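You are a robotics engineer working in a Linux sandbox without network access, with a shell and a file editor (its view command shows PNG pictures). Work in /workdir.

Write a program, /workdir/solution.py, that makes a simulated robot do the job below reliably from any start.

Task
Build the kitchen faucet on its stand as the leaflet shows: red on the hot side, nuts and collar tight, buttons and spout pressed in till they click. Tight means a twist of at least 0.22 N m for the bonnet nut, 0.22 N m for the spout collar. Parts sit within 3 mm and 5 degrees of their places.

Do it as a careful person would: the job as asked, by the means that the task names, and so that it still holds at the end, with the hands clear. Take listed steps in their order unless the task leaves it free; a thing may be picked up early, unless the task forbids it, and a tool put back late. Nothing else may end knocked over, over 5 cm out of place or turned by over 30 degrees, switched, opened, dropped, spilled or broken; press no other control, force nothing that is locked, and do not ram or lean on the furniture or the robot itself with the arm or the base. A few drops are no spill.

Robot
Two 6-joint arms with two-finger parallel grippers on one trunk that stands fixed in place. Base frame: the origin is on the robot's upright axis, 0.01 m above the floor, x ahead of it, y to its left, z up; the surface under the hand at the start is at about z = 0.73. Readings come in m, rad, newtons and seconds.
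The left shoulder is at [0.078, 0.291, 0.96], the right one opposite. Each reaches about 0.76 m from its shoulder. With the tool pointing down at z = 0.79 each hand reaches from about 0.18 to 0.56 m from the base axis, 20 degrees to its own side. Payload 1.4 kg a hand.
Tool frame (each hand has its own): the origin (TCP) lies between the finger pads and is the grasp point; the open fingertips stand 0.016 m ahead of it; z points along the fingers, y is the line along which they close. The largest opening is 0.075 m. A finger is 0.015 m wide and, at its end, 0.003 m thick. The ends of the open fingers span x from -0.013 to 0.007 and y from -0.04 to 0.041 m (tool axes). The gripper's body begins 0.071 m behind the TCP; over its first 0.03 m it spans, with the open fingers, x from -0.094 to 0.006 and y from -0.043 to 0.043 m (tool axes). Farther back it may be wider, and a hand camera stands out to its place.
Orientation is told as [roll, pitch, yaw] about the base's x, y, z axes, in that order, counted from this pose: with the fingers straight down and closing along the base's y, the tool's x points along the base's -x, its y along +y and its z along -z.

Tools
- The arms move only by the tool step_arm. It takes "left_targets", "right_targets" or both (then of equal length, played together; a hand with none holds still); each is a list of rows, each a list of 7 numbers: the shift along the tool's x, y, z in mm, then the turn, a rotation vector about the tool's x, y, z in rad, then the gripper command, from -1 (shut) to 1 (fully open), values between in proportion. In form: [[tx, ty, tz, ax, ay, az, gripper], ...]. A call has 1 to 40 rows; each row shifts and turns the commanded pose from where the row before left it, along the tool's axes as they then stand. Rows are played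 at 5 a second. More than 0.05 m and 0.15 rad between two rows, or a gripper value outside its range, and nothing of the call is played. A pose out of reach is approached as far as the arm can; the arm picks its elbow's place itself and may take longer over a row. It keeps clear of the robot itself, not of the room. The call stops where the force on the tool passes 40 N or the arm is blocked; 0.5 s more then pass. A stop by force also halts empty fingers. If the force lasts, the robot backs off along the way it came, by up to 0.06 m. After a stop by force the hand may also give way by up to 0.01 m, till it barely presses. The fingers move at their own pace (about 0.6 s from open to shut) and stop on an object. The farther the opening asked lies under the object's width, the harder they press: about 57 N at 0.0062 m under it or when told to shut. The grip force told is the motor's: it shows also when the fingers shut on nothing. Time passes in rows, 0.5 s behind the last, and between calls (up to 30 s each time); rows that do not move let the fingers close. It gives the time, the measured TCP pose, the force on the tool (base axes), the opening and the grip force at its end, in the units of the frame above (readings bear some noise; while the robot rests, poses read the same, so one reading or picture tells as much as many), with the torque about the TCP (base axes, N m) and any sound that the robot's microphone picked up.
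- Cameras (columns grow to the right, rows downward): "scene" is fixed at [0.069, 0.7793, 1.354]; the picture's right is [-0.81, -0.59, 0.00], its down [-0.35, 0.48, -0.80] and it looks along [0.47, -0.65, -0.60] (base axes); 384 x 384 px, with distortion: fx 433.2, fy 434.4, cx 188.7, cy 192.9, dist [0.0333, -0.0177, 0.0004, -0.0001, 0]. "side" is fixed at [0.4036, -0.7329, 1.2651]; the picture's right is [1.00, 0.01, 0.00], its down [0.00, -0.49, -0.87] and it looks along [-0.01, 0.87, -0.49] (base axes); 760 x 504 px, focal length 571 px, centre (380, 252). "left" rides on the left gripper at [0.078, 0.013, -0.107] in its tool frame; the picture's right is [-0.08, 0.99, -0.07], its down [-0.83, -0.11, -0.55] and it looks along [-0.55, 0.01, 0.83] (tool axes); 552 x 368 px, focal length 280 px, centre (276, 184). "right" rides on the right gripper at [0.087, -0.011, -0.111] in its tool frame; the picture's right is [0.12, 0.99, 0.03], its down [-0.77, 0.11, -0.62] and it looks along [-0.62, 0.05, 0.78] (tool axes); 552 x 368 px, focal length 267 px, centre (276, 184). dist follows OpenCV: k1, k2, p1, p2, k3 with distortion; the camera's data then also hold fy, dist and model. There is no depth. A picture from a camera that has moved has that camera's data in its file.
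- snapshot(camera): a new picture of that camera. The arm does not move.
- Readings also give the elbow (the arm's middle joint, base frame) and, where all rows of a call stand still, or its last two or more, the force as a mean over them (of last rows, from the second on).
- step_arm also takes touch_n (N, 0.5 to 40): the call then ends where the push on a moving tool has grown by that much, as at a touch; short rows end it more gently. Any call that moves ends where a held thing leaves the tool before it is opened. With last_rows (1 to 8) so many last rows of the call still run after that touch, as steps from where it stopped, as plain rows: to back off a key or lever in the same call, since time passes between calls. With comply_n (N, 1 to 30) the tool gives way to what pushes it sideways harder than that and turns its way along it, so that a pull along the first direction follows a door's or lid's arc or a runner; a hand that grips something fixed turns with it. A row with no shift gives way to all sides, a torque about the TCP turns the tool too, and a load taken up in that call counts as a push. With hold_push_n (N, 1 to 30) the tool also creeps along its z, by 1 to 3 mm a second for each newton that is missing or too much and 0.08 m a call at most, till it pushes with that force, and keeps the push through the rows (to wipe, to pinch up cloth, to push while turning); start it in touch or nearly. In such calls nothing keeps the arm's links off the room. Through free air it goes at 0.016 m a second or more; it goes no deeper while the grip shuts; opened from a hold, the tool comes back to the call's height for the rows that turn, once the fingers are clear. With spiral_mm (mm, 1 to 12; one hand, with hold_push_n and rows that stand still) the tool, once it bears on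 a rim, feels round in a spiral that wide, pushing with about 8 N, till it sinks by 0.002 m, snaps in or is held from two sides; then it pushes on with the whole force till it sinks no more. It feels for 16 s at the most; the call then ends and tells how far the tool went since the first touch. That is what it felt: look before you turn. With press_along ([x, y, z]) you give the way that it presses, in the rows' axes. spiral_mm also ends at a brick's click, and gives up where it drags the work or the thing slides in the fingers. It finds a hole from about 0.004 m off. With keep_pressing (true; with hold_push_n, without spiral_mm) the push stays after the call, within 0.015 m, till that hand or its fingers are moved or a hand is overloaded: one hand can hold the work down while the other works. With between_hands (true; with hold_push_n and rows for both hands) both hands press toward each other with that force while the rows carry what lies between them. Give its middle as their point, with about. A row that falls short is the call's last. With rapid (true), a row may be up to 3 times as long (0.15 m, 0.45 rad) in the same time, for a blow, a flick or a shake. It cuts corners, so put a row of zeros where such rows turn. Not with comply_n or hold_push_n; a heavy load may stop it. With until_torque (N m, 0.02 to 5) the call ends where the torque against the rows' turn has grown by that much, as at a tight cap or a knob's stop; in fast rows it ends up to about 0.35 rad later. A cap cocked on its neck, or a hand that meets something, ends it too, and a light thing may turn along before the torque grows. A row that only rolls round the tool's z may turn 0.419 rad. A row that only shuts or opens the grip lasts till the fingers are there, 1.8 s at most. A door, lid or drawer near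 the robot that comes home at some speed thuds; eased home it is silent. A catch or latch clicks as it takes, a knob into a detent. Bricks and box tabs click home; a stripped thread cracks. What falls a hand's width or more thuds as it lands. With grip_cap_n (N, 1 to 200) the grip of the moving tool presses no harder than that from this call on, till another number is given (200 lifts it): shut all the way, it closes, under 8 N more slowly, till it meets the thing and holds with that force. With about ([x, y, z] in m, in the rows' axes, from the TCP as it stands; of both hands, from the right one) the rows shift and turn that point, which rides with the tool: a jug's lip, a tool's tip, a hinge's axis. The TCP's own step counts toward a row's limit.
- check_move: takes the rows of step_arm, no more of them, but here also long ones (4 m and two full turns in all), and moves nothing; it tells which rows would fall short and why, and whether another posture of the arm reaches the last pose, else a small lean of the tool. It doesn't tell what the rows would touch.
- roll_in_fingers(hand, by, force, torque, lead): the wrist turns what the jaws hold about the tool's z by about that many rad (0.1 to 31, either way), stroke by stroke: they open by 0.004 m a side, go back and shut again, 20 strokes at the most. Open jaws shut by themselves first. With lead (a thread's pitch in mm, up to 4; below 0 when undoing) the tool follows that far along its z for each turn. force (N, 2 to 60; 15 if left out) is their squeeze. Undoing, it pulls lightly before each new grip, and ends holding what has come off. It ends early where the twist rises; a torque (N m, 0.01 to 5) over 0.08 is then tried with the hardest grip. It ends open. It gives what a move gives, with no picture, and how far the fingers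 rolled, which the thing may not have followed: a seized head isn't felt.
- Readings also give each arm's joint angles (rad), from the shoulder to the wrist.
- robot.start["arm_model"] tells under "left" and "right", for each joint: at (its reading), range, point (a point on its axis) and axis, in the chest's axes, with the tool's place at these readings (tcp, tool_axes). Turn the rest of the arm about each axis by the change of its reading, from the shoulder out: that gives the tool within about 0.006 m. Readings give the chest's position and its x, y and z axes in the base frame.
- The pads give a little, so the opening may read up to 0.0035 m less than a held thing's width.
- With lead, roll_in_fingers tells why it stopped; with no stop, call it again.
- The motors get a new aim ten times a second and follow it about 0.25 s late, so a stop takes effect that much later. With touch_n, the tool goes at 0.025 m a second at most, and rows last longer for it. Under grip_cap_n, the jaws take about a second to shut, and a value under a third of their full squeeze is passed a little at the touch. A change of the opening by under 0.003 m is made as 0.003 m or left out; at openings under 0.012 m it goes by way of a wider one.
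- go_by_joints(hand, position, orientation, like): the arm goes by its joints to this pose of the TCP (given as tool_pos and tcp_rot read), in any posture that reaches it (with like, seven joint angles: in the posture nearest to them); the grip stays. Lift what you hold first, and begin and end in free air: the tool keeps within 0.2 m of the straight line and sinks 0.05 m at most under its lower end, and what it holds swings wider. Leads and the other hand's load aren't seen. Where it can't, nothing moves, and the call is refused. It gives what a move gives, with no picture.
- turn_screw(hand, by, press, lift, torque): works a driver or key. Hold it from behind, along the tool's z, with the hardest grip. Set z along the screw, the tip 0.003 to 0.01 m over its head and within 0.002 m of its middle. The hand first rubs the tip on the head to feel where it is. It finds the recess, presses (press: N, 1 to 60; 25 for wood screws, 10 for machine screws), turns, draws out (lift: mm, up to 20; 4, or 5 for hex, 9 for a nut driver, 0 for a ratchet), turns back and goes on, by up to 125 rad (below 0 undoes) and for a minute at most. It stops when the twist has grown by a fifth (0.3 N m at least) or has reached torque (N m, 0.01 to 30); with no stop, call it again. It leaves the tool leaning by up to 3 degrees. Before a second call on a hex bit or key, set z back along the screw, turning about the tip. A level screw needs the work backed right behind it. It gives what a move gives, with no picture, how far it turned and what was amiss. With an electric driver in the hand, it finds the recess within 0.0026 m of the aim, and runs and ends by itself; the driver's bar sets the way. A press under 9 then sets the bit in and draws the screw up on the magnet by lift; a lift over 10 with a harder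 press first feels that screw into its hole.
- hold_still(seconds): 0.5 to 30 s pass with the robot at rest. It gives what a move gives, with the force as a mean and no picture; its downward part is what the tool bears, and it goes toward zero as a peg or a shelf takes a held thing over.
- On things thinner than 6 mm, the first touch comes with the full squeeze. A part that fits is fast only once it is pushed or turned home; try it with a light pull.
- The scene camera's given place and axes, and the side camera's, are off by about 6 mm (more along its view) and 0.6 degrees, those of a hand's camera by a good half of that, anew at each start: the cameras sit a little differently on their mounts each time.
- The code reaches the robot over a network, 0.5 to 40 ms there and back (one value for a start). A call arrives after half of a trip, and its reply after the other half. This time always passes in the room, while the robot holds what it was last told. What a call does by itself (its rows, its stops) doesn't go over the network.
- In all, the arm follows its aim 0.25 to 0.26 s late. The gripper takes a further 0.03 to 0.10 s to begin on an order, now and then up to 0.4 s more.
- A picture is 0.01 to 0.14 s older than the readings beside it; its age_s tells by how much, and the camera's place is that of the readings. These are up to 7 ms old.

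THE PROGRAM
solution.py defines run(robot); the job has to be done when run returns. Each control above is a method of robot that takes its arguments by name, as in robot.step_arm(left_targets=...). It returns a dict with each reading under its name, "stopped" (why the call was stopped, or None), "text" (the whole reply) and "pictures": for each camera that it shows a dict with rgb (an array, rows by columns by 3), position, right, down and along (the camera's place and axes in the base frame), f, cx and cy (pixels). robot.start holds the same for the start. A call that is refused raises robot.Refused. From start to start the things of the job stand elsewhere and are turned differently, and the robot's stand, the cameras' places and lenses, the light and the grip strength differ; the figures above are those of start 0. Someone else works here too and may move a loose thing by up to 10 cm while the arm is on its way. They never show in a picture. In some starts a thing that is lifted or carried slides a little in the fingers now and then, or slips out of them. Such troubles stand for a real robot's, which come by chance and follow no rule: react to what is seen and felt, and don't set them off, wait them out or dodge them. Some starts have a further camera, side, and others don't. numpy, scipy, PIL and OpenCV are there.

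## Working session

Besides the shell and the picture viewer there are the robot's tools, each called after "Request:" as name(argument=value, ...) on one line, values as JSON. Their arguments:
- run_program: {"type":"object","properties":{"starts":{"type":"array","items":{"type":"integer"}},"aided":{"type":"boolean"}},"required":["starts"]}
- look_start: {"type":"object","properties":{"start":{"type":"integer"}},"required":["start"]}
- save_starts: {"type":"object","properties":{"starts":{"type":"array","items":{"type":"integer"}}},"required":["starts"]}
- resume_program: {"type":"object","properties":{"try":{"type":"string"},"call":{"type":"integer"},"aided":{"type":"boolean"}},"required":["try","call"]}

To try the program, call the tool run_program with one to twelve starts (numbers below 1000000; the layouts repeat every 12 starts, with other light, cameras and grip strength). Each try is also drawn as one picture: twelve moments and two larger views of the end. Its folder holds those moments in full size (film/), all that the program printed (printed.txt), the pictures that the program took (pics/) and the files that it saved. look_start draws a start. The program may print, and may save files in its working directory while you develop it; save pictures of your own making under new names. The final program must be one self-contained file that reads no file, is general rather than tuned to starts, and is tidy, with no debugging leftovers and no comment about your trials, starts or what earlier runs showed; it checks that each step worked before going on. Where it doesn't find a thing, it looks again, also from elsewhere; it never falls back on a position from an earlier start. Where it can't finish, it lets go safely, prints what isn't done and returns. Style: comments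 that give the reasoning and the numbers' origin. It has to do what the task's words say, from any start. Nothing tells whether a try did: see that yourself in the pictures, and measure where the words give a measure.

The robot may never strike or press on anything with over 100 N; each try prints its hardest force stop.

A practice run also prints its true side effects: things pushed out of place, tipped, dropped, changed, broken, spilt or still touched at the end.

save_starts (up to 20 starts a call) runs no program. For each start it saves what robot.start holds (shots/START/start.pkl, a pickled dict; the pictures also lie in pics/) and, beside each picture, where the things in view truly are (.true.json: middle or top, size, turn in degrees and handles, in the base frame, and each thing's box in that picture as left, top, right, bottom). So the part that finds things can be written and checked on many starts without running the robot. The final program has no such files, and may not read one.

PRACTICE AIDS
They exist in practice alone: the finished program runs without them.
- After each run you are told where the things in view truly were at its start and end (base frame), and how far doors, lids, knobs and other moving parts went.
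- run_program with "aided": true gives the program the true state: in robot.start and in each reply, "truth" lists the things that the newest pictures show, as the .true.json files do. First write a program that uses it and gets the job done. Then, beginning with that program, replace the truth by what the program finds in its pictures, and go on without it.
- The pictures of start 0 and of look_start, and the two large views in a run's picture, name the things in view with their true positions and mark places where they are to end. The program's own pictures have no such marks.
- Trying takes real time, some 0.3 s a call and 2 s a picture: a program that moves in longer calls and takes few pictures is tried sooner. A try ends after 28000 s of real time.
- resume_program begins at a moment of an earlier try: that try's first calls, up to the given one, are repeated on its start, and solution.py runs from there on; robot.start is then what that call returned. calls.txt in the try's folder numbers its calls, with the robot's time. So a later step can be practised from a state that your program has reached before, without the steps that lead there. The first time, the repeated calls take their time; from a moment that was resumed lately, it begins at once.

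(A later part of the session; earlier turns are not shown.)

```bash
cd /workdir && cat src/90_job.py
```

```text
# ---------------------------------------------------------------------------------------------
# The job
# ---------------------------------------------------------------------------------------------

# The leaflet's steps as (kind, colour, side), with +1 for the hot side.
STEPS = [("plate", None, 0), ("cartridge", "red", 1), ("cartridge", "blue", -1),
         ("nut", None, 1), ("nut", None, -1), ("collar", None, 0),
         ("bell", None, 1), ("bell", None, -1), ("lever", None, 1), ("lever", None, -1),
         ("button", "red", 1), ("button", "blue", -1), ("spout", None, 0)]
# A fit or a plan that has nothing to go on ends in one of the latter two.
FAILURES = (Trouble, ValueError, IndexError)
MOST_FAILURES = 8  # at one step


def survey(arms):
    """Calibrates the arms and finds the things; each one found improves the calibration."""
    try:
        scene = Scene(arms, sweep(arms, 0))
    except Trouble as trouble:
        print(f"Looking again, since {trouble}.")
        scene = Scene(arms, sweep(arms, 3))
    for _ in range(2):
        scene.find(scene.views)
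        scene.adjust()
    scene.find_tall_things()
    seek_out(scene, scene.views, TABLE_AREA, 6)
    del scene.wanted["strip", None]  # only wanted as a look-alike of the parts
    scene.things += [under for thing in scene.things for under in scene.support(thing)]
    scene.find_tall_things()
    scene.find_table_spots()
    return scene


def locate(seat):
    """The part for a seat. One that got lost is sought on the seat, where it was last, and
    then everywhere."""
    def seek_on_seat():
        with suppress(Trouble):
            seat.inspect(1)
            scene.things.append(seat.part)

    scene, views = seat.scene, []
    lost = scene.last_seen.get(seat.name)
    if seat.begun and seat.name in scene.missing:
        seat.begun = False
        seek_on_seat()
    if lost and seat.name in scene.missing:
        seek_out(scene, views, lost.place[:2] + [[-0.18], [0.18]], 3)
    if seat.name in scene.missing:
        seek_out(scene, views, TABLE_AREA, 8)
    if seat.part and seat.name in scene.missing:
        seek_on_seat()
    parts = [thing for thing in scene.things if thing.name == seat.name]
    if not parts:
        raise Trouble(f"the {seat.name[0]} is not to be found")
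    return max(parts, key=lambda part: (seat.bears(part),
                                        seat.side * scene.stand.local(part.place)[1]))


AWKWARD = 5  # the cost from which on it may pay to move a part before it is fitted


def make_way(scene, cost_now, limit):
    """Turns the spout in its block if that brings some cost under a limit."""
    best = (limit, None)
    for spout in [thing for thing in scene.things if thing.kind == "spout"]:
        stands = spout.pose
        for turn in np.radians([45, -45, 70, -70, 25, -25]):
            spout.pose = goal = stands @ spin(2, turn)
            then = cost_now(best[0])
            spout.pose = stands
            if then < best[0]:
                cost, arm, grip = plan_carry(scene, spout, stands, goal, 0, False, True, 80)
                best = min(best, (then + cost / 4, arm, spout, grip, turn), key=FIRST)
    if best[1]:
        dbg('MAKE WAY', round(best[0], 1), best[1].side, round(np.degrees(best[3].tilt)), np.degrees(best[4]))
        swivel(scene, *best[1:])
    return bool(best[1])


def set_free(scene, part):
    """Makes room round a part that is hard to take. False if there is no need or no way."""
    cost = min(ease_of(scene, part, part.pose), 40)
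    if cost < AWKWARD + 2:
        return False
    if make_way(scene, lambda limit: ease_of(scene, part, part.pose, limit), cost - 4):
        return True
    if part.kind in ("cartridge", "plate"):  # the one would topple, the other leave its rest
        return False
    then, arm, tool, shift = plan_slide(scene, part, cost - 4)
    if not arm:
        return cost > 20 and make_way(scene, lambda limit: plan_slide(scene, part, limit)[0], cost - 4)
    dbg('FREE', round(then, 1), arm.side, round(np.degrees(np.arccos(-tool[2, 2]))), shift * 1000, bend_of(inverse(arm.base, tool)).round(2))
    slide(scene, arm, part, tool, shift)
    return True


def relay(seat, part, cost):
    """Moves a part to a place from which either hand can fit it at less than that cost."""
    scene = seat.scene
    nearest = [min(scene.arms, key=lambda arm: norm(arm.foot - place))
               for place in (part.place, seat.pose[:3, 3])]
    for place in free_places(scene, part, nearest, 3):
        first, arm, grip = plan_carry(scene, part, part.pose, place, 0.03, False)
        if arm:
            there = best_turn(scene, arm, part, place, grip, 0.03, False)[1] @ inv(grip.tool)
            second = plan_carry(scene, part, there, seat.pose, seat.rise)[0]
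            if first + second < cost - 2.5:
                dbg('RELAY', place[:2, 3] * 1000, arm.side, round(np.degrees(grip.tilt)), round(first, 1), round(second, 1))
                pick_up(scene, arm, part, grip)
                set_down(scene, arm, place)
                return True
    return False


def take(seat):
    """Gets the seat's part into a hand, on or over the seat. Returns the arm, or nothing if
    the part was only brought nearer."""
    scene, fine = seat.scene, seat.name[0] != "spout"  # the spout is turned once it stands
    for arm in scene.arms:
        if arm.load:
            sight_grip(arm)
            break
    else:
        part = seat.part = locate(seat)
        rise, fine = (0.01, True) if seat.bears(part) else (seat.rise, fine)

        def plan(limit):
            return plan_carry(scene, part, part.pose, seat.pose, rise, fine, limit=limit)

        cost, arm, grip = plan(60)
        dbg('PART', part, round(cost, 1), arm and (arm.side, round(np.degrees(grip.tilt))))
        if cost > AWKWARD and part.kind == "spout":
            if make_way(scene, lambda limit: plan(limit)[0], min(cost, 40) - 4):
                return None
        elif cost > AWKWARD and not seat.bears(part):
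            if set_free(scene, part) or relay(seat, part, cost):
                return None
        if not arm:
            raise Trouble(f"no hand can take the {part} where it is")
        if seat.bears(part):
            grasp(scene, arm, part, grip)
            return arm
        pick_up(scene, arm, part, grip)
    hover(scene, arm, seat.pose, seat.rise, fine)
    return arm


def recover(seat, keep_hold):
    """After a failed step: draws the hands clear and notes if the part's place is unknown.
    A part that is not to be kept in the hand is set down."""
    scene = seat.scene
    for arm in scene.arms:
        if arm.load and arm.width > 2 * MM:
            arm.follow([raised(arm, arm.q, seat.rise * t) for t in (0.25, 0.5, 0.75, 1)], pace=0.4)
            if keep_hold and arm.holds:
                return
            for place in free_places(scene, arm.load, [arm], 1):
                set_down(scene, arm, place)
        elif norm(arm.q - arm.parking) > 0.2:
            let_go(arm)
    if seat.part and seat.part not in scene.things:
        scene.lose(seat.part)


def install(seat):
    scene, failures = seat.scene, 0
    for _ in range(12):
        try:
            arm = take(seat)
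            if arm:
                Fitting(seat, arm).finish()
                if seat.is_filled():
                    return
        except FAILURES as trouble:
            failures += 1
            dbg('TROUBLE', trouble if isinstance(trouble, Trouble) else traceback.format_exc())
            if failures == MOST_FAILURES:
                raise
            with suppress(*FAILURES):
                recover(seat, keep_hold=failures % 2 or seat.name[0] == "spout")
    raise Trouble("it does not go home")


def run(robot):
    arms, seat, done = [Arm(robot, side) for side in ("left", "right")], None, 0
    try:
        scene = survey(arms)
        hot = scene.hot_side()
        for kind, colour, side in STEPS:
            seat = Seat(scene, kind, colour, side * hot)
            dbg(keep(scene, n=done, hot=hot))
            install(seat)
            done += 1
    except FAILURES as trouble:
        left = ", ".join(f"{colour or ''} {kind}".strip() for kind, colour, _ in STEPS[done:])
        print(f"Stopped, since {trouble}. Not fitted: {left}.")
        if seat:
            with suppress(*FAILURES):
                recover(seat, keep_hold=False)
    else:
        print("The faucet is built.")
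    for arm in arms if seat else ():
        with suppress(*FAILURES):
            travel(scene, arm, arm.parking)
```

```bash
cd /workdir && cat src/20_arm.py src/80_hand.py
```

```text
# ---------------------------------------------------------------------------------------------
# One soft arm
# ---------------------------------------------------------------------------------------------

# Measured on this kind of arm, joint by joint from the shoulder out.
FRICTION = np.array([7, 20, 16, 13, 13, 13]) * 1e-3  # rad by which a joint trails its aim
BREAKAWAY = FRICTION * [1.5, 1.8, 1.3, 1.5, 1.5, 1.5]  # rad of lead that starts it in one row
SCATTER = np.array([1.7, 2.5, 5, 2.2, 1.5, 2]) * 1e-3  # rad by which a nudge misses
STIFFNESS = np.array([80, 80, 80, 10, 10, 10.0])     # N m per rad between aim and motor
WINDUP = np.array([0.06, 0.06, 0.06, 0.12, 0.16, 0.16])  # gear twist per rad of that lag
BACKLASH = np.array([2.3, 0, 0, 0, 0, 0]) * 1e-3     # play that gravity does not take up
WRIST_SAG = 0.010     # rad by which the wrist gives when the hand is held out level
SHOULDER_SAG = 0.012  # rad per metre that the wrist stands out from the shoulder
FOOT_LEAN = np.array([0, -0.015])  # rad by which an arm's foot mostly leans back
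OPENING = 0.075


def sag(q):
    pitch = q[1] + q[2] + q[3]
    out = LINKS[1, 2] * np.sin(q[1]) + LINKS[2, 0] * np.cos(q[1] + q[2])
    return np.array([0, SHOULDER_SAG * out, 0, -WRIST_SAG * np.sin(pitch),
                     -0.7 * WRIST_SAG * np.sin(q[4]) * np.cos(pitch), 0])


class Arm:
    """Keeps the motors' aim, the readings and the calibration of one arm.

    The aim is worked out joint by joint, so that friction can be allowed for and a push is
    a pure force; step_arm gets the tool poses that belong to those joint angles."""

    def __init__(self, robot, side):
        self.robot, self.side = robot, side
        model = robot.start["arm_model"][side]
        self.foot = np.array(robot.start["chest position"]) + [*model["point"][0][:2], 0]
        ends = (np.array(model["range"])[JOINTS].T - JOINT_ZERO) * JOINT_SIGN[side]
        self.low, self.high = ends.min(axis=0), ends.max(axis=0)
        self.errors = np.zeros(11)  # six joints' offsets, the foot's lean (2) and shift (3)
        self.mount = None           # the camera's pose in the tool frame
        self.load = self.hold = None  # the thing in the fingers, and its pose in the tool frame
        self.grip = None              # the grip in which it was taken
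        self.jaws, self.load_width, self.clicks = 1.0, 0.0, 0
        self.kicks, self.trim = np.array([-BREAKAWAY, BREAKAWAY]), np.zeros(6)
        self.parking = np.array([0.9 if side == "left" else -0.9, 0, 0, -0.15, 0, 0])
        self.read(robot.start)
        self.aim, self.aim_known = self.motors.copy(), False

    def read(self, reply):
        """Takes in a reply's readings."""
        side = self.side
        self.motors = (np.array(reply[side + "_joint angles"])[JOINTS] - JOINT_ZERO) \
            * JOINT_SIGN[side]
        self.told = pose(reply[side + "_tool_pos"],
                         Rotation.from_euler("xyz", reply[side + "_tcp_rot"]).as_rotvec()) \
            @ FINGERS_DOWN
        self.width = reply[side + "_width"]
        self.twist = reply[side + "_ft_torque"][2]

    @property
    def offset(self):
        """True joint angles minus their readings."""
        return self.errors[:6]

    @property
    def base(self):
        return pose(self.foot + self.errors[8:], [*self.errors[6:8] + FOOT_LEAN, 0])

    @property
    def q(self):
        """Best estimate of the true joint angles."""
        lag = self.aim - self.motors
        return (self.motors + self.offset + sag(self.motors) - WINDUP * lag
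                - BACKLASH * np.clip(lag / (0.7 * FRICTION), -1, 1))

    @property
    def tool(self):
        return forward(self.base, self.q)

    @property
    def holds(self):
        """Whether the fingers still have the load where they took it."""
        return bool(self.load) and abs(self.width - self.load_width) < 3 * MM

    def motors_for(self, q):
        return q - self.offset - sag(q)

    def slack(self, q):
        """How far (rad) true joint angles stay from the joints' ends and a straight elbow."""
        m = q - self.offset
        least = np.minimum(np.minimum(m - self.low, self.high - m).min(axis=-1), bend_of(q) - 0.3)
        return np.nan_to_num(least, nan=-1.0)

    def play(self, aims, **options):
        """Sends motor aims, one a row; more rows where a step would be too long for one."""
        aims = self.spaced(np.clip(aims, self.low + 0.004, self.high - 0.004))
        for first in range(0, len(aims), 40):
            T = forward(self.base, np.array([self.aim, *aims[first:first + 40]]))
            steps = inv(T[:-1]) @ T[1:]
            rows = np.c_[steps[:, :3, 3] / MM, rotvec(steps[:, :3, :3]), [self.jaws] * len(steps)]
            try:
                reply = self.robot.step_arm(**{self.side + "_targets": rows.tolist()}, **options)
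            except self.robot.Refused as refusal:
                raise Trouble(str(refusal)) from refusal
            self.read(reply)
            self.aim = aims[first + len(rows) - 1]
            if self.load and reply["stopped"]:
                self.load.pose = forward(self.base, self.motors + self.offset) @ self.hold
            self.clicks += any(sound in str(reply.get("heard")) for sound in ("snap", "click"))
            if reply["stopped"] or "out of reach" in reply["text"]:
                self.aim, self.aim_known = self.motors.copy(), False  # the command is dropped
                if reply["stopped"] or norm(aims[-1] - self.motors) > 0.1:
                    raise Trouble(reply["stopped"] or f"the {self.side} arm fell short")

    def fix_aim(self):
        """Rows go on from the robot's own command, which the coarse readings give only to a
        millimetre. go_by_joints sets it outright; the arm must be in free air."""
        T = forward(pose(self.foot), self.aim) @ FINGERS_DOWN
        like = np.insert(self.aim * JOINT_SIGN[self.side] + JOINT_ZERO, 2, 0)
        with suppress(self.robot.Refused):
            self.read(self.robot.go_by_joints(
                hand=self.side, position=T[:3, 3].tolist(), like=like.tolist(),
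                orientation=Rotation.from_matrix(T[:3, :3]).as_euler("xyz").tolist()))
            self.aim_known = True

    def spaced(self, aims):
        out = [self.aim]
        for aim in aims:
            count = 1
            while self.rows(np.linspace(out[-1], aim, count + 1)).max() > 1:
                count += 1
            out += list(np.linspace(out[-1], aim, count + 1)[1:])
        return out[1:]

    def rows(self, path):
        """The length of each step in rows, which may have 0.05 m and 0.15 rad."""
        T = forward(self.base, path)
        steps = inv(T[:-1]) @ T[1:]
        return np.max([norm(steps[:, :3, 3]) / 0.048, norm(rotvec(steps[:, :3, :3])) / 0.145,
                       np.abs(np.diff(path, axis=0)).max(axis=1) / 0.2], axis=0)

    def effort(self, q, force, point=None):
        """By how much the aims must lead for the hand to give a force (and torque) at a point."""
        return jacobian(self.base, q, point)[:len(force)].T @ force / STIFFNESS

    def rest(self, motors):
        """The aim that leaves the joints in the middle of their friction."""
        if not self.load:
            return motors + self.trim
        q, (weight, middle) = motors + self.offset, WEIGHTS[self.load.kind]
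        point = apply(forward(self.base, q) @ self.hold, np.array(middle) * MM)
        return motors + self.trim + self.effort(q, UP * weight * self.load.size ** 3, point)

    def aims_along(self, path):
        """Aims for a path of the motors, each leading by its joint's friction."""
        way, aims = np.zeros(6), []
        for before, motors in zip(path, path[1:]):
            way = np.clip(way + (motors - before) / 0.002, -1, 1)
            aims.append(self.rest(motors) + FRICTION * way)
        return np.array(aims)

    def follow(self, *legs, pace=1.0, lead=0.0):
        """Runs through legs of true joint angles, easing in and out of each, since the arm
        overshoots at a sudden stop. lead is added to all aims."""
        path = [self.motors]
        for leg in legs:
            leg = np.array([path[-1]] + [self.motors_for(q) for q in leg])
            length = np.r_[0, np.cumsum(self.rows(leg))]
            t = np.linspace(0, 1, int(1.6 * length[-1] / pace) + 5)[1:]
            at = length[-1] * t ** 2 * (6 - 8 * t + 3 * t ** 2)
            path += list(np.column_stack([np.interp(at, length, joint) for joint in leg.T]))
        aims = self.aims_along(path)
        self.kicks = (self.kicks + [-BREAKAWAY, BREAKAWAY]) / 2  # they hold for one posture
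        self.play(np.r_[aims, aims[[-1, -1]], [self.rest(path[-1])]] + lead)

    def line(self, goal):
        """True joint angles along the straight way from here to a tool pose."""
        here = self.tool
        way = gap(here, goal)
        path = inverse(self.base, np.array([moved(here, way * t) for t in np.arange(1, 9) / 8]))
        if self.slack(path).min() < min(self.slack(self.q), 0) - 0.02:
            raise Trouble(f"the {self.side} arm does not reach that far")
        return path

    def nudge(self, change):
        """Moves joints by a few mrad. A steady aim would stick and then jump; short pulses
        past the breakaway let a joint creep up to its goal. What it then lacks or has too
        much corrects the next pulses."""
        goal, used = self.motors + change, np.array([change < 0, change > 0])
        rest = self.rest(goal) + self.kicks.mean(axis=0)
        pulse = np.where(change, self.rest(goal) + (self.kicks * used).sum(axis=0), rest)
        self.play([pulse, rest] * 3)
        lack = goal - self.motors
        stuck = lack * change > 0.9 * change ** 2
        self.kicks += used * np.clip(0.6 * lack + 0.0015 * stuck * np.sign(change), -0.004, 0.004)
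        # Near a straight elbow the robot's own joint aims part from these; a joint that runs
        # off unasked shows by how much.
        self.trim += np.where((change == 0) & (np.abs(lack) > 0.008), lack.clip(-0.02, 0.02), 0)

    def relax(self):
        self.play([self.rest(self.motors)])

    def set_grip(self, width, wait=True, **options):
        self.jaws = float(np.clip(2 * width / OPENING - 1, -1, 1))
        if wait:
            self.play([self.aim], **options)

    def look(self):
        picture = self.robot.snapshot(camera=self.side)["pictures"][self.side]
        return View(picture, self)


# ---------------------------------------------------------------------------------------------
# Taking parts and fitting them
# ---------------------------------------------------------------------------------------------

def gauge(sideways, height, lean, yaw):
    """Takes a miss (shift, turn) to shares of the mm and degrees that are allowed."""
    return inv(np.sqrt(spread(sideways, height, lean, yaw)))


def within(gauge, miss):
    return np.abs(gauge @ miss).max() < 1


def steer(arm, point, miss, gauge):
    """Nudges those joints that promise to leave least of a miss at a point; each joint that
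    moves adds its scatter."""
    J, miss, options = gauge @ jacobian(arm.base, arm.q, point), gauge @ miss, []
    for used in list(product((0, 1), repeat=6))[1:]:
        A = J * used
        change = np.linalg.solve(A.T @ A + np.eye(6) / 0.1 ** 2, A.T @ miss)
        scatter = norm(A.T) * (0.7 * SCATTER + 0.1 * np.abs(change))
        options.append((norm(np.r_[A @ change - miss, scatter]), change))
    arm.nudge(min(options, key=FIRST)[1])


def settle(arm, goal, gauge, tries=8):
    """Corrects by the readings until the tool is at a pose."""
    for _ in range(tries):
        miss = gap(arm.tool, goal)
        if within(gauge, miss):
            break
        steer(arm, goal[:3, 3], miss, gauge)


def slipping(tool, part, shift, turn, roll):
    """The covariance of a held part's pose: between the pads it can only slide and swivel
    (by so many mm and degrees), or roll about its own axis."""
    x, y, z = tool[:3, :3].T
    modes = np.array([np.r_[x * shift * MM, 0, 0, 0], np.r_[z * shift * MM, 0, 0, 0],
                      carried(part.place - tool[:3, 3]) @ np.r_[0, 0, 0, y * np.radians(turn)],
                      np.r_[0, 0, 0, part.pose[:3, 2] * np.radians(roll)]])
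    droop = 0.3 + 12 * abs((part.place - tool[:3, 3]) @ y)  # a part held by its end
    return modes.T @ modes + spread(0.4, 1.5 * droop, droop, droop)


def sight_loose(scene, arm, part, doubt):
    """Looks at a part on the table and puts it where it is seen."""
    view, seen = arm.look(), part.at(pose(part.place, UP * yaw_of(part.pose)))
    others = [thing for thing in scene.things if thing is not part]
    merit = fit_loose(seen, [view], spread(doubt, 2, 0.3 + (part.kind == "spout"), doubt), others)
    dbg('  loose', part, f'{merit:.2f}', gap(part.pose, seen.pose) * 1000); note(view, seen)
    if merit < 0.85 * LEAST_MERIT[part.kind]:
        scene.lose(part)
        raise Trouble(f"the {part} is not where it was")
    change, part.pose = gap(part.pose, seen.pose), seen.pose
    if abs(change[5]) > 0.4:
        raise Trouble(f"the {part} is turned another way")


def sight_held(arm, view, others):
    """Finds the held part in a view, where it was in the fingers or where it has slid to."""
    part = arm.load
    part.pose = view.tool @ arm.hold
    slid = part.at(part.pose)
    merit = fit(part, [view], slipping(view.tool, part, 0.7, 0.4, 1.5), others)
    merit_slid = fit(slid, [view], slipping(view.tool, slid, 3, 4, 5), others)
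    if merit_slid > merit + 0.06:
        dbg('  SLID', f'{merit:.2f} {merit_slid:.2f}', gap(part.pose, slid.pose) * 1000)
        merit, part.pose, arm.hold = merit_slid, slid.pose, inv(view.tool) @ slid.pose
    return merit


def sight_grip(arm, others=()):
    """Finds out how the load really lies in the fingers."""
    view, part = arm.look(), arm.load
    part.pose = view.tool @ arm.hold
    merit = fit(part, [view], slipping(view.tool, part, 1.2, 0.7, 5), others)
    dbg('  held', f'{merit:.2f}', gap(arm.hold, inv(view.tool) @ part.pose) * 1000); note(view, part)
    arm.hold = inv(view.tool) @ part.pose


def grasp(scene, arm, part, grip):
    """Shuts the fingers on a part where it stands."""
    tool, opening = best_turn(scene, arm, part, part.pose, grip, draw_out(scene, part))[1:]
    planned = inv(grip.tool)
    part.pose, arm.grip = tool @ planned, grip

    def short_by(distance):
        return grip.backed(part.pose @ grip.tool, distance)

    scene.failed_tools.append(tool)  # until it has worked
    arm.set_grip(opening, wait=False)
    travel(scene, arm, backed(arm, inverse(arm.base, tool), 0.045))
    sight_loose(scene, arm, part, 4)
    arm.follow(arm.line(short_by(0.025)))
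    settle(arm, short_by(0.025), gauge(2.5, 8, 2, 2), 4)
    arm.follow(arm.line(short_by(3 * MM)))
    for _ in range(4):
        settle(arm, short_by(0), gauge(1.5, 1.5, 1.5, 1.5), 5)
        sight_loose(scene, arm, part, 2)
        miss = gap(arm.tool, short_by(0))
        dbg('  pick miss', miss * 1000)
        if within(gauge(2, 2, 2, 4), miss):
            break
    if not within(gauge(5, 5, 5, 10), miss):
        raise Trouble(f"the hand does not get to the {part}")
    hold = inv(arm.tool) @ part.pose
    scene.things.remove(part)
    arm.set_grip(0, grip_cap_n=200)
    dbg('  width', arm.width, grip.width)
    if abs(arm.width - grip.width) > 5 * MM:
        raise Trouble(f"the fingers shut to {arm.width / MM:.0f} mm on the {part}")
    # The pads centre the part and set it square to themselves.
    arm.hold = moved(planned, gap(planned, hold) * [1, 0, 1, 0, 1, 0])
    arm.load, arm.load_width = part, arm.width
    scene.failed_tools.pop()


def pick_up(scene, arm, part, grip):
    grasp(scene, arm, part, grip)
    arm.follow(arm.line(lifted(arm.tool, draw_out(scene, part))), pace=0.3)
    sight_grip(arm)


def hover(scene, arm, goal, rise, exact):
    """Carries the load to so far over a pose; returns the tool's pose down there."""
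    tool = best_turn(scene, arm, arm.load, goal, arm.grip, rise, exact)[1]
    if tool is not None:
        tool = tool @ inv(arm.grip.tool) @ inv(arm.hold)
    if tool is None or arm.slack(inverse(arm.base, lifted(tool, rise))) < -0.05:
        raise Trouble(f"the {arm.side} hand cannot bring the {arm.load} there")
    travel(scene, arm, inverse(arm.base, lifted(tool, rise)))
    return tool


def set_down(scene, arm, goal):
    """Lowers the load to a place, and 5 mm more, by which the heights may be off."""
    part, tool = arm.load, hover(scene, arm, goal, 0.03, False)
    arm.follow(arm.line(lifted(tool, 10 * MM)), pace=0.5)
    settle(arm, lifted(tool, 10 * MM), gauge(3, 6, 1.5, 1.5), 4)
    arm.follow(arm.line(lifted(arm.tool, tool[2, 3] - arm.tool[2, 3] - 5 * MM)), pace=0.1)
    there = arm.tool @ arm.hold
    part.pose = pose([*there[:2, 3], goal[2, 3]], UP * yaw_of(there))
    let_go(arm)
    scene.things.append(part)


def backed(arm, q, distance):
    """A posture with the open hand that far back on its way to a grip."""
    if arm.grip and arm.grip.away[2] == -1:
        back = inverse(arm.base, arm.grip.backed(forward(arm.base, q), distance))
        if arm.slack(back) > 0:
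            return back
    return raised(arm, q, distance)


def let_go(arm):
    """Opens the fingers and draws them away."""
    arm.load = None
    arm.relax()
    arm.set_grip(arm.width + 0.014)
    arm.follow([backed(arm, arm.q, far) for far in np.linspace(0, 0.04, 5)[1:]], pace=0.5)


def slide(scene, arm, part, tool, shift):
    """Presses the shut fingertips on a part and draws it over the table."""
    to_tool = tool[:3, 3] - part.place

    def over(height):
        return pose(part.place + to_tool - tool[:3, 3] + UP * height) @ tool

    arm.grip = None
    arm.set_grip(0, wait=False)
    travel(scene, arm, raised(arm, inverse(arm.base, tool), 0.035))
    for doubt in (4, 2, 2):
        sight_loose(scene, arm, part, doubt)
        if doubt > 2:
            arm.follow(arm.line(over(7 * MM)))
        settle(arm, over(4 * MM), gauge(1.5, 3, 3, 3), 4)
    goal = over(-2 * MM)
    press = arm.effort(arm.q, -UP * 4)
    arm.follow(arm.line(goal), pace=0.1, lead=press)
    arm.follow(arm.line(pose(shift) @ goal), pace=0.08, lead=press + arm.effort(arm.q, 2 * unit(shift)))
    slid = (arm.tool - goal)[:3, 3] * [1, 1, 0]
    arm.follow([raised(arm, arm.q, height) for height in (0.01, 0.02, 0.03)], pace=0.5)
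    part.pose = pose(slid) @ part.pose
    dbg('SLIDE', shift * 1000, slid * 1000)
    sight_loose(scene, arm, part, 5)


def swivel(scene, arm, spout, grip, turn):
    """Turns the spout where it stands."""
    place = spout.place
    grasp(scene, arm, spout, grip)
    upright = pose((arm.tool @ arm.hold)[:3, 3])
    arm.follow([q for q in inverse(arm.base, upright @ spin(2, np.linspace(0, turn, 9)[1:])
                                   @ inv(upright) @ arm.tool) if arm.slack(q) > -0.1], pace=0.4)
    spout.pose = pose(place, UP * yaw_of(arm.tool @ arm.hold))
    scene.things.append(spout)
    let_go(arm)
```

```bash
cd /workdir && cat src/70_plan.py src/35_parts.py
```

```text
# ---------------------------------------------------------------------------------------------
# Choosing grips and ways
# ---------------------------------------------------------------------------------------------

@cache
def hand_skin(arm, width):
    """Points on the fingers (opened by so many mm), the gripper, the wrist and the camera,
    which is a cube of 21 mm on a stick."""
    wrist = Shape().turned([(32, -100), (32, -200)], x=-44).solids[0].points
    cube = apply(arm.mount, np.array(list(product((-12, 12), repeat=3))) * MM)
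    spacings = np.r_[np.repeat([3, 8, 14, 16], 2), 20, 12] * MM
    return np.vstack([skin_of(*each) for each in zip(hand_solids(width * MM) + [wrist, cube], spacings)]
                     + [np.linspace(arm.mount[:3, 3], arm.mount[:3, 3] * UP, 8)])


THREADED = ("nut", "collar")
FINGERTIP = np.array([(1.5, 0, 16), (6.6, 0, 16), (-3.5, 0, 16)]) * MM  # its middle and its ends


class Grip:
    """The tool's pose in a part's frame (given in mm and degrees) and the part's width there.

    The hand tilts about the line along which it closes, which leaves the pads upright and
    lengthens the reach. The fingertips' lowest edge comes to lie at the given height."""

    def __init__(self, part, width, height, yaw, tilt, x=0.0, y=0.0, cost=0.0):
        self.tilt, self.width = np.radians(tilt), width * MM * part.size
        self.tool = spin(2, np.radians(yaw)) @ spin(1, -self.tilt) @ FINGERS_DOWN
        tip = apply(self.tool, FINGERTIP)
        if part.kind == "spout":  # taken high over the table, so with the pads' middle
            tip = 0.3 * tip[:1]
        self.tool[:3, 3] = np.array([x, y, height]) * MM * part.size - [*tip[0, :2], tip[:, 2].min()]
        self.cost = cost
        # The way (tool axes) on which the open hand comes and goes; the spout's arc is overhead.
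        self.away = -UP if part.kind == "spout" else self.tool[2, :3]

    def backed(self, tool, distance):
        return tool @ pose(self.away * distance)


def grips_for(part, fine):
    tilts, yaws = range(-10, 60, 5), range(0, 360, 15)
    if part.kind == "plate":  # off its middle, its weight twists the grip
        across = [Grip(part, 58, 2.5, 90, tilt, y=y, cost=(y / 40) ** 2)
                  for tilt in range(-20, 50, 5) for y in range(-110, 111, 10)]
        # With one finger in an end hole the hand can tilt outward, and reaches much farther.
        return across + [Grip(part, 16, 0, yaw, tilt, y=121, cost=3) for tilt in tilts
                         for yaw in (0, 180) if not fine]
    if part.kind == "cartridge":  # by the neck, which stays out of the valve body
        return [Grip(part, 14.4, 29, yaw, tilt) for tilt in tilts for yaw in yaws[:12]]
    if part.kind == "lever":  # by the hub, with no finger on the handle
        tips = np.vstack([skin_of(corners, MM) for corners in hand_solids(38 * MM)[:2]])
        grips = [Grip(part, 38, 1.5, yaw, tilt) for tilt in tilts for yaw in yaws]
        return [grip for grip in grips
                if part.shape.solids[2].distance(apply(grip.tool, tips)).min() > 3 * fine * MM]
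    if part.kind == "spout":  # by the riser or the arc, whose far side only serves to turn it
        return [Grip(part, 19.4, z, yaw, tilt, cost=0.5) for z in (50, 65, 85, 105)
                for tilt in range(20, 66, 5) for yaw in yaws] + \
               [Grip(part, 19.4, 113 + 55 * np.sin(a), yaw, tilt, x=55 * np.cos(a) - 55,
                     cost=a + 12 * (a > 1))
                for a in (0.1, 0.4, 0.7, 1.6, 2.3) for tilt in range(-20, 70, 5) for yaw in (0, 180)]
    width, heights = {"nut": (38.2, [3, 7]), "collar": (42.8, [4, 9]), "button": (21.8, [1]),
                      "bell": (49, [19, 11])}[part.kind]
    # At a tilt of 15 degrees the wrist stands right over the part and can turn it far.
    return [Grip(part, width, z, 0, tilt, cost=0.3 * k + (part.kind in THREADED) * (tilt / 15 - 1) ** 2)
            for tilt in tilts for k, z in enumerate(heights)]


def lifted(T, height):
    return pose(UP * height) @ T


def strain(arm, tools):
    """A cost of tool poses that grows toward the joints' ends, and is endless beyond."""
    q = inverse(arm.base, tools)
    slack = arm.slack(q)
    cost = (np.maximum(0.25 - slack, 0) / 0.2) ** 2 + 0.1 * q[..., 5] ** 2 + 0.5 * q[..., 4] ** 2
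    cost += (np.maximum(0.8 - bend_of(q), 0) / 0.2) ** 2  # a stretched arm moves coarsely
    return np.where(slack > 0.04, cost, np.inf)


def crowding(scene, arm, part, tool, away, opening):
    """A cost for want of room round a hand that comes to a pose against the direction away."""
    skin = hand_skin(arm, opening)
    tips, back = skin[skin[:, 2] >= -0.045], skin[skin[:, 2] < -0.045]
    room = min(scene.clearance(apply(tool, tips), part), apply(tool, back)[:, 2].min() - scene.table)
    for distance in (0, 0.02, 0.04):
        if room > -MM:
            room = min(room, scene.clearance(apply(tool, back + distance * away), part) - 4 * MM)
    return (max(8 * MM - room, 0) / (3 * MM)) ** 2 if room > -MM else np.inf


def blindness(scene, arm, part, at, tool):
    """A cost for what the other things hide of a part at a pose from the hand's camera."""
    marks, eye = part.at(at).marks, (tool @ arm.mount)[:3, 3]
    hidden = np.any([thing.hides(marks, eye, -MM) for thing in scene.things if thing is not part],
                    axis=0).mean()
    return 20 * hidden ** 3 if hidden < 0.8 else np.inf


def best_turn(scene, arm, part, at, grip, rise, exact=True, limit=np.inf):
    """Of the tool poses that have a part at a pose in a grip: (cost, tool, opening) of the best.

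    The hand must be able to rise from there, and should have room with its fingers open.
    Unless exact, the part may be turned about its axis."""
    @cache
    def own_cost(opening):
        skin = hand_skin(arm, opening)
        room = part.at(inv(grip.tool)).distance(skin)
        behind = room[skin[:, 2] < -0.045].min()
        return (max(9 * MM - behind, 0) / (3 * MM)) ** 2 if room.min() > 2 * MM else np.inf

    period = PERIODS.get(part.kind) if exact or part.kind == "plate" else None
    turns = wrap(np.arange(0, 2 * np.pi - 0.01, period or np.pi / 12))
    tools = at @ spin(2, turns) @ grip.tool
    costs = np.maximum(strain(arm, tools), strain(arm, lifted(tools, rise)))
    costs += (part.kind == "spout") * turns ** 2
    for failed in scene.failed_tools:  # another try should be a different one
        costs += 3 * np.exp(-norm(norm((tools - failed)[:, :3] * [3, 3, 3, 30])) ** 2)
    foot = (inv(grip.tool @ arm.mount) @ [0, 0, -0.015, 1])[1:3]  # must be in the picture
    costs += (max(abs(foot[0] / foot[1]) - 0.45, 0) / 0.1) ** 2
    best = (np.inf, None, None)
    for k, (spare, cost) in product(np.argsort(costs), ((20, 0), (12, 0.5), (7, 1.5))):
        cost, opening = cost + costs[k], min(round(grip.width / MM + spare), 75)
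        if cost < limit:
            cost += own_cost(opening)
        if cost < limit:
            cost += crowding(scene, arm, part, tools[k], grip.away, opening)
        if cost < limit:
            cost += blindness(scene, arm, part, tools[k] @ inv(grip.tool), tools[k])
        if cost < limit:
            best, limit = (cost, tools[k], opening * MM), cost
    return best


def plan_carry(scene, part, start, goal, rise, fine=True, exact=False, limit=40):
    """The best way to take a part at one pose and have it at another in the same grip, as
    (cost, arm, grip). For fine work the camera has to look steeply down."""
    best = (np.inf, None, None)
    for grip in sorted(grips_for(part, fine), key=lambda grip: grip.cost + abs(grip.tilt)):
        for arm in scene.arms:
            cost = grip.cost + (grip.tilt / (0.4 if fine else 1.0)) ** 4
            for at, up, same, weight in ((goal, rise, fine or exact, 1 + fine),
                                         (start, draw_out(scene, part), True, 1)):
                if cost < limit and at is not None:
                    cost += weight * best_turn(scene, arm, part, at, grip, up, same,
                                               (limit - cost) / weight)[0]
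            if cost < limit:
                best, limit = (cost, arm, grip), cost
    return best


def ease_of(scene, part, at, limit=40):
    """The cost of just taking a part at a pose."""
    return plan_carry(scene, part, at, None, 0, False, limit=limit)[0]


def plan_slide(scene, part, limit):
    """The best way to slide a part, with the shut fingertips on its top, to where it can be
    taken: (cost, arm, tool pose, shift). For this the hand may lean any way."""
    top = part.point(0, 0, part.shape.skin[:, 2].max() / MM)
    leans = np.array([pose(top, (a, b, 0)) for a, b in product(np.arange(-6, 7) * 0.21, repeat=2)
                      if np.hypot(a, b) < 1.3])
    tools = (leans[:, None] @ spin(2, np.arange(18) * np.pi / 9) @ FINGERS_DOWN
             @ pose(-FINGERTIP[0])).reshape(-1, 4, 4)
    tools[:, 2, 3] += np.abs(tools[:, 2, :2]) @ [5 * MM, 3 * MM]  # the tips' lowest corner

    def hand_cost(arm, tool, shift):
        tool = pose(shift) @ tool
        cost = float(strain(arm, tool))
        if cost < 30:
            cost += crowding(scene, arm, part, tool, tool[2, :3], 0)
        if cost < 30:
            cost += blindness(scene, arm, part, pose(shift) @ part.pose, tool)
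        return cost if cost < 30 else np.inf

    hands = sorted([(hand_cost(arm, tool, 0 * UP) + 2 * (tool[2, 2] + 1), arm, tool)
                    for arm in scene.arms for tool in tools[strain(arm, tools) < 10]],
                   key=FIRST)[:30]
    best, body = (np.inf, None, None, None), apply(part.pose, part.shape.skin * part.size)
    for length, angle in product((0.02, 0.035, 0.055, 0.08), np.arange(16) * np.pi / 8):
        shift = length * np.array([np.cos(angle), np.sin(angle), 0]) @ scene.stand.pose[:3, :3].T
        room = scene.clearance(body + np.linspace(0, 1, 9)[:, None, None] * shift, part)
        if not hands or room[1:].min() < min(room[0] - MM, 3 * MM) or 40 * length > limit:
            continue
        cost, arm, tool = min([((cost + max(hand_cost(arm, tool, shift * t) for t in (0.5, 1))) / 4
                                + 40 * length, arm, tool) for cost, arm, tool in hands], key=FIRST)
        if cost < limit:
            cost += ease_of(scene, part, pose(shift) @ part.pose, limit - cost)
        if cost < limit:
            best, limit = (cost, arm, tool, shift), cost
    return best


def draw_out(scene, part):
    """How far straight up a part comes free; the spout stands deep in its block."""
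    return 0.045 if part.kind == "spout" and part.place[2] < scene.table + 0.02 else 0.02


def free_places(scene, part, arms, count):
    """Poses on bare wood, best first, where these arms can take a part with ease."""
    if part.kind == "plate":  # too long for that: across two of the valve bodies
        return [scene.stand.pose @ pose(np.array([0, y, RIM]) * MM * part.size) for y in (50, -50)]
    spots = scene.table_spots
    room = scene.clearance(spots[:, None] + 0.008 * UP, part, 0.12) \
        - norm(part.shape.skin[:, :2]).max()
    costs = (np.maximum(0.06 - room, 0) / 0.02) ** 2 + 2 * norm(spots - part.place) \
        + sum(((norm(spots[:, :2] - arm.foot[:2]) - 0.36) / 0.11) ** 4 for arm in arms)
    costs[(room < 0.01) | (scene.clearance(spots[:, None] + 0.12 * UP, far=0.12) < 0.11)] = np.inf
    places = []
    while len(places) < count and np.isfinite(costs.min()):
        places.append(pose(spots[costs.argmin()]))
        costs[norm(spots - spots[costs.argmin()]) < 0.06] = np.inf
    return places

PITCH = 101.6  # mm between the valve bodies
SLAB, RIM = 42.0, 72.0  # mm from the table to the stand's top and to the bodies' rims


def make_shapes():
    """The kit at its largest size, measured in hand-camera pictures from all sides."""
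    stand = Shape().box(-60, 60, -155, 155, 0, SLAB).rectangle(-60, 60, -155, 155, SLAB, spacing=3)
    plate = Shape().box(-29, 29, -131, 131, 0, 12)
    for y in (-PITCH, 0, PITCH):
        stand.drum(14.7, SLAB, RIM, y=y).hole(11.4 if y else 10, RIM, y=y)
        plate.hole(15.35, 12, 0, y=y)
    for s in (-1, 1):
        plate.line((29 * s, -120 * s, 12), (29 * s, 120 * s, 12), spacing=3)
        plate.line((19 * s, 131 * s, 12), (-19 * s, 131 * s, 12))
    cartridge = Shape().drum(10, 0, 24).drum(7.2, 24, 40).drum(2.8, 53.6, 60.2)
    cartridge.box(-4.2, 4.2, -4.2, 4.2, 40, 52).box(-14.3, 14.3, -2.5, 2.5, 19, 24)
    cartridge.rectangle(-4.2, 4.2, -4.2, 4.2, 40).rectangle(-4.2, 4.2, -4.2, 4.2, 51.8)
    for s, z in product((-1, 1), (19, 24)):
        cartridge.lines([(10 * s, -2.5 * s, z), (14.3 * s, -2.5 * s, z), (14.3 * s, 2.5 * s, z),
                         (10 * s, 2.5 * s, z)], spacing=0.8)
    for x, y in product((-4.2, 4.2), repeat=2):
        cartridge.line((x, y, 40), (x, y, 52))
    nut = Shape().drum(19.25, 0, 18.2).circle(8, 18.2)
    collar = Shape().drum(21.7, 0, 19.6).turned([(21.7, 19.6), (17.9, 26)])
    collar.circle(17.9, 26).circle(10.4, 26)
    bell = Shape().turned([(25.9, 0), (24.4, 29), (20.95, 33.1)])
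    bell.circle(25.9, 0).circle(24.4, 29).circle(20.95, 33.1).circle(8.45, 33.1)
    bell.line((0, 0, 0), (0, 0, 14), 25.5).line((0, 0, 14), (0, 0, 28), 24.9)
    lever = Shape().drum(19, 0, 9).turned([(19, 9), (16.9, 15.7)]).circle(16.9, 15.7)
    lever.rectangle(-4.55, 4.55, -4.55, 4.55, 15.7).box(15, 69, -6, 6, 5, 12.5)
    lever.lines([(20, -5, 13.3), (68, -5, 13.3), (68, 5, 13.3), (20, 5, 13.3)])
    lever.line((20, 0, 9), (67, 0, 9), 7.2)
    button = Shape().drum(10.9, 0, 9).turned([(10.9, 9), (8, 11)])
    spout = Shape().drum(8.25, 2, 26).circle(6.5, 0).drum(14, 26, 35).circle(11, 40.5)
    spout.turned([(14, 35), (11, 40.5)]).turned([(9.7, 40), (9.7, 113)]).drum(11, 90, 105, x=-110)
    for z in (6.5, 8.3, 13.5, 15.3):  # the two seals
        spout.circle(8.25, z)
    a = np.linspace(0, np.pi, 13)
    spout.lines(np.r_[[(0, 0, 41)], np.c_[55 * np.cos(a) - 55, 0 * a, 113 + 55 * np.sin(a)]],
                radius=9.7)
    ring = np.c_[np.cos(2 * a), np.sin(2 * a)] * 9.7
    for ends in zip(a, a[1:]):
        spout.solids.append(Solid(np.array([((55 + out) * np.cos(b) - 55, y, 113 + (55 + out)
                                             * np.sin(b)) for b in ends for out, y in ring]) * MM))
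    block = Shape().turned([(42, 0), (42, 26)])  # a square one at any turn
    strip = Shape().box(-25, 25, -57, 57, 0, 9).rectangle(-25, 25, -57, 57, 9, spacing=2)
    strip.circle(10.7, 9, y=-30).circle(10.7, 9, y=30)
    rest = Shape().box(-35, 35, -57, -45, 0, 12).box(-35, 35, 45, 57, 0, 12).box(-6, 6, -45, 45, 0, 6)
    fingers = Shape()
    for s in (-1, 1):
        fingers.lines([(x, s * y, z) for x, y, z in [
            (-42, 38.4, -29.5), (-16.5, 37.1, 0.8), (-3.5, 36.9, 14), (6.6, 37, 13.8),
            (6.6, 39.5, 14.1), (6.6, 44.3, -12.4), (6.6, 60.1, -50.5)]], spacing=0.8)
    return dict(stand=stand, plate=plate, cartridge=cartridge, nut=nut, collar=collar, bell=bell,
                lever=lever, button=button, spout=spout, block=block, strip=strip, rest=rest,
                fingers=fingers)


SHAPES = make_shapes()


# Each part's weight (N) and where it acts (mm).
WEIGHTS = {"plate": (1.5, (0, 0, 6)), "cartridge": (0.3, (0, 0, 20)), "nut": (0.3, (0, 0, 9)),
           "collar": (0.4, (0, 0, 12)), "bell": (0.4, (0, 0, 18)), "lever": (0.5, (12, 0, 8)),
           "button": (0.0, (0, 0, 5)), "spout": (2.0, (-35, 0, 105))}
```

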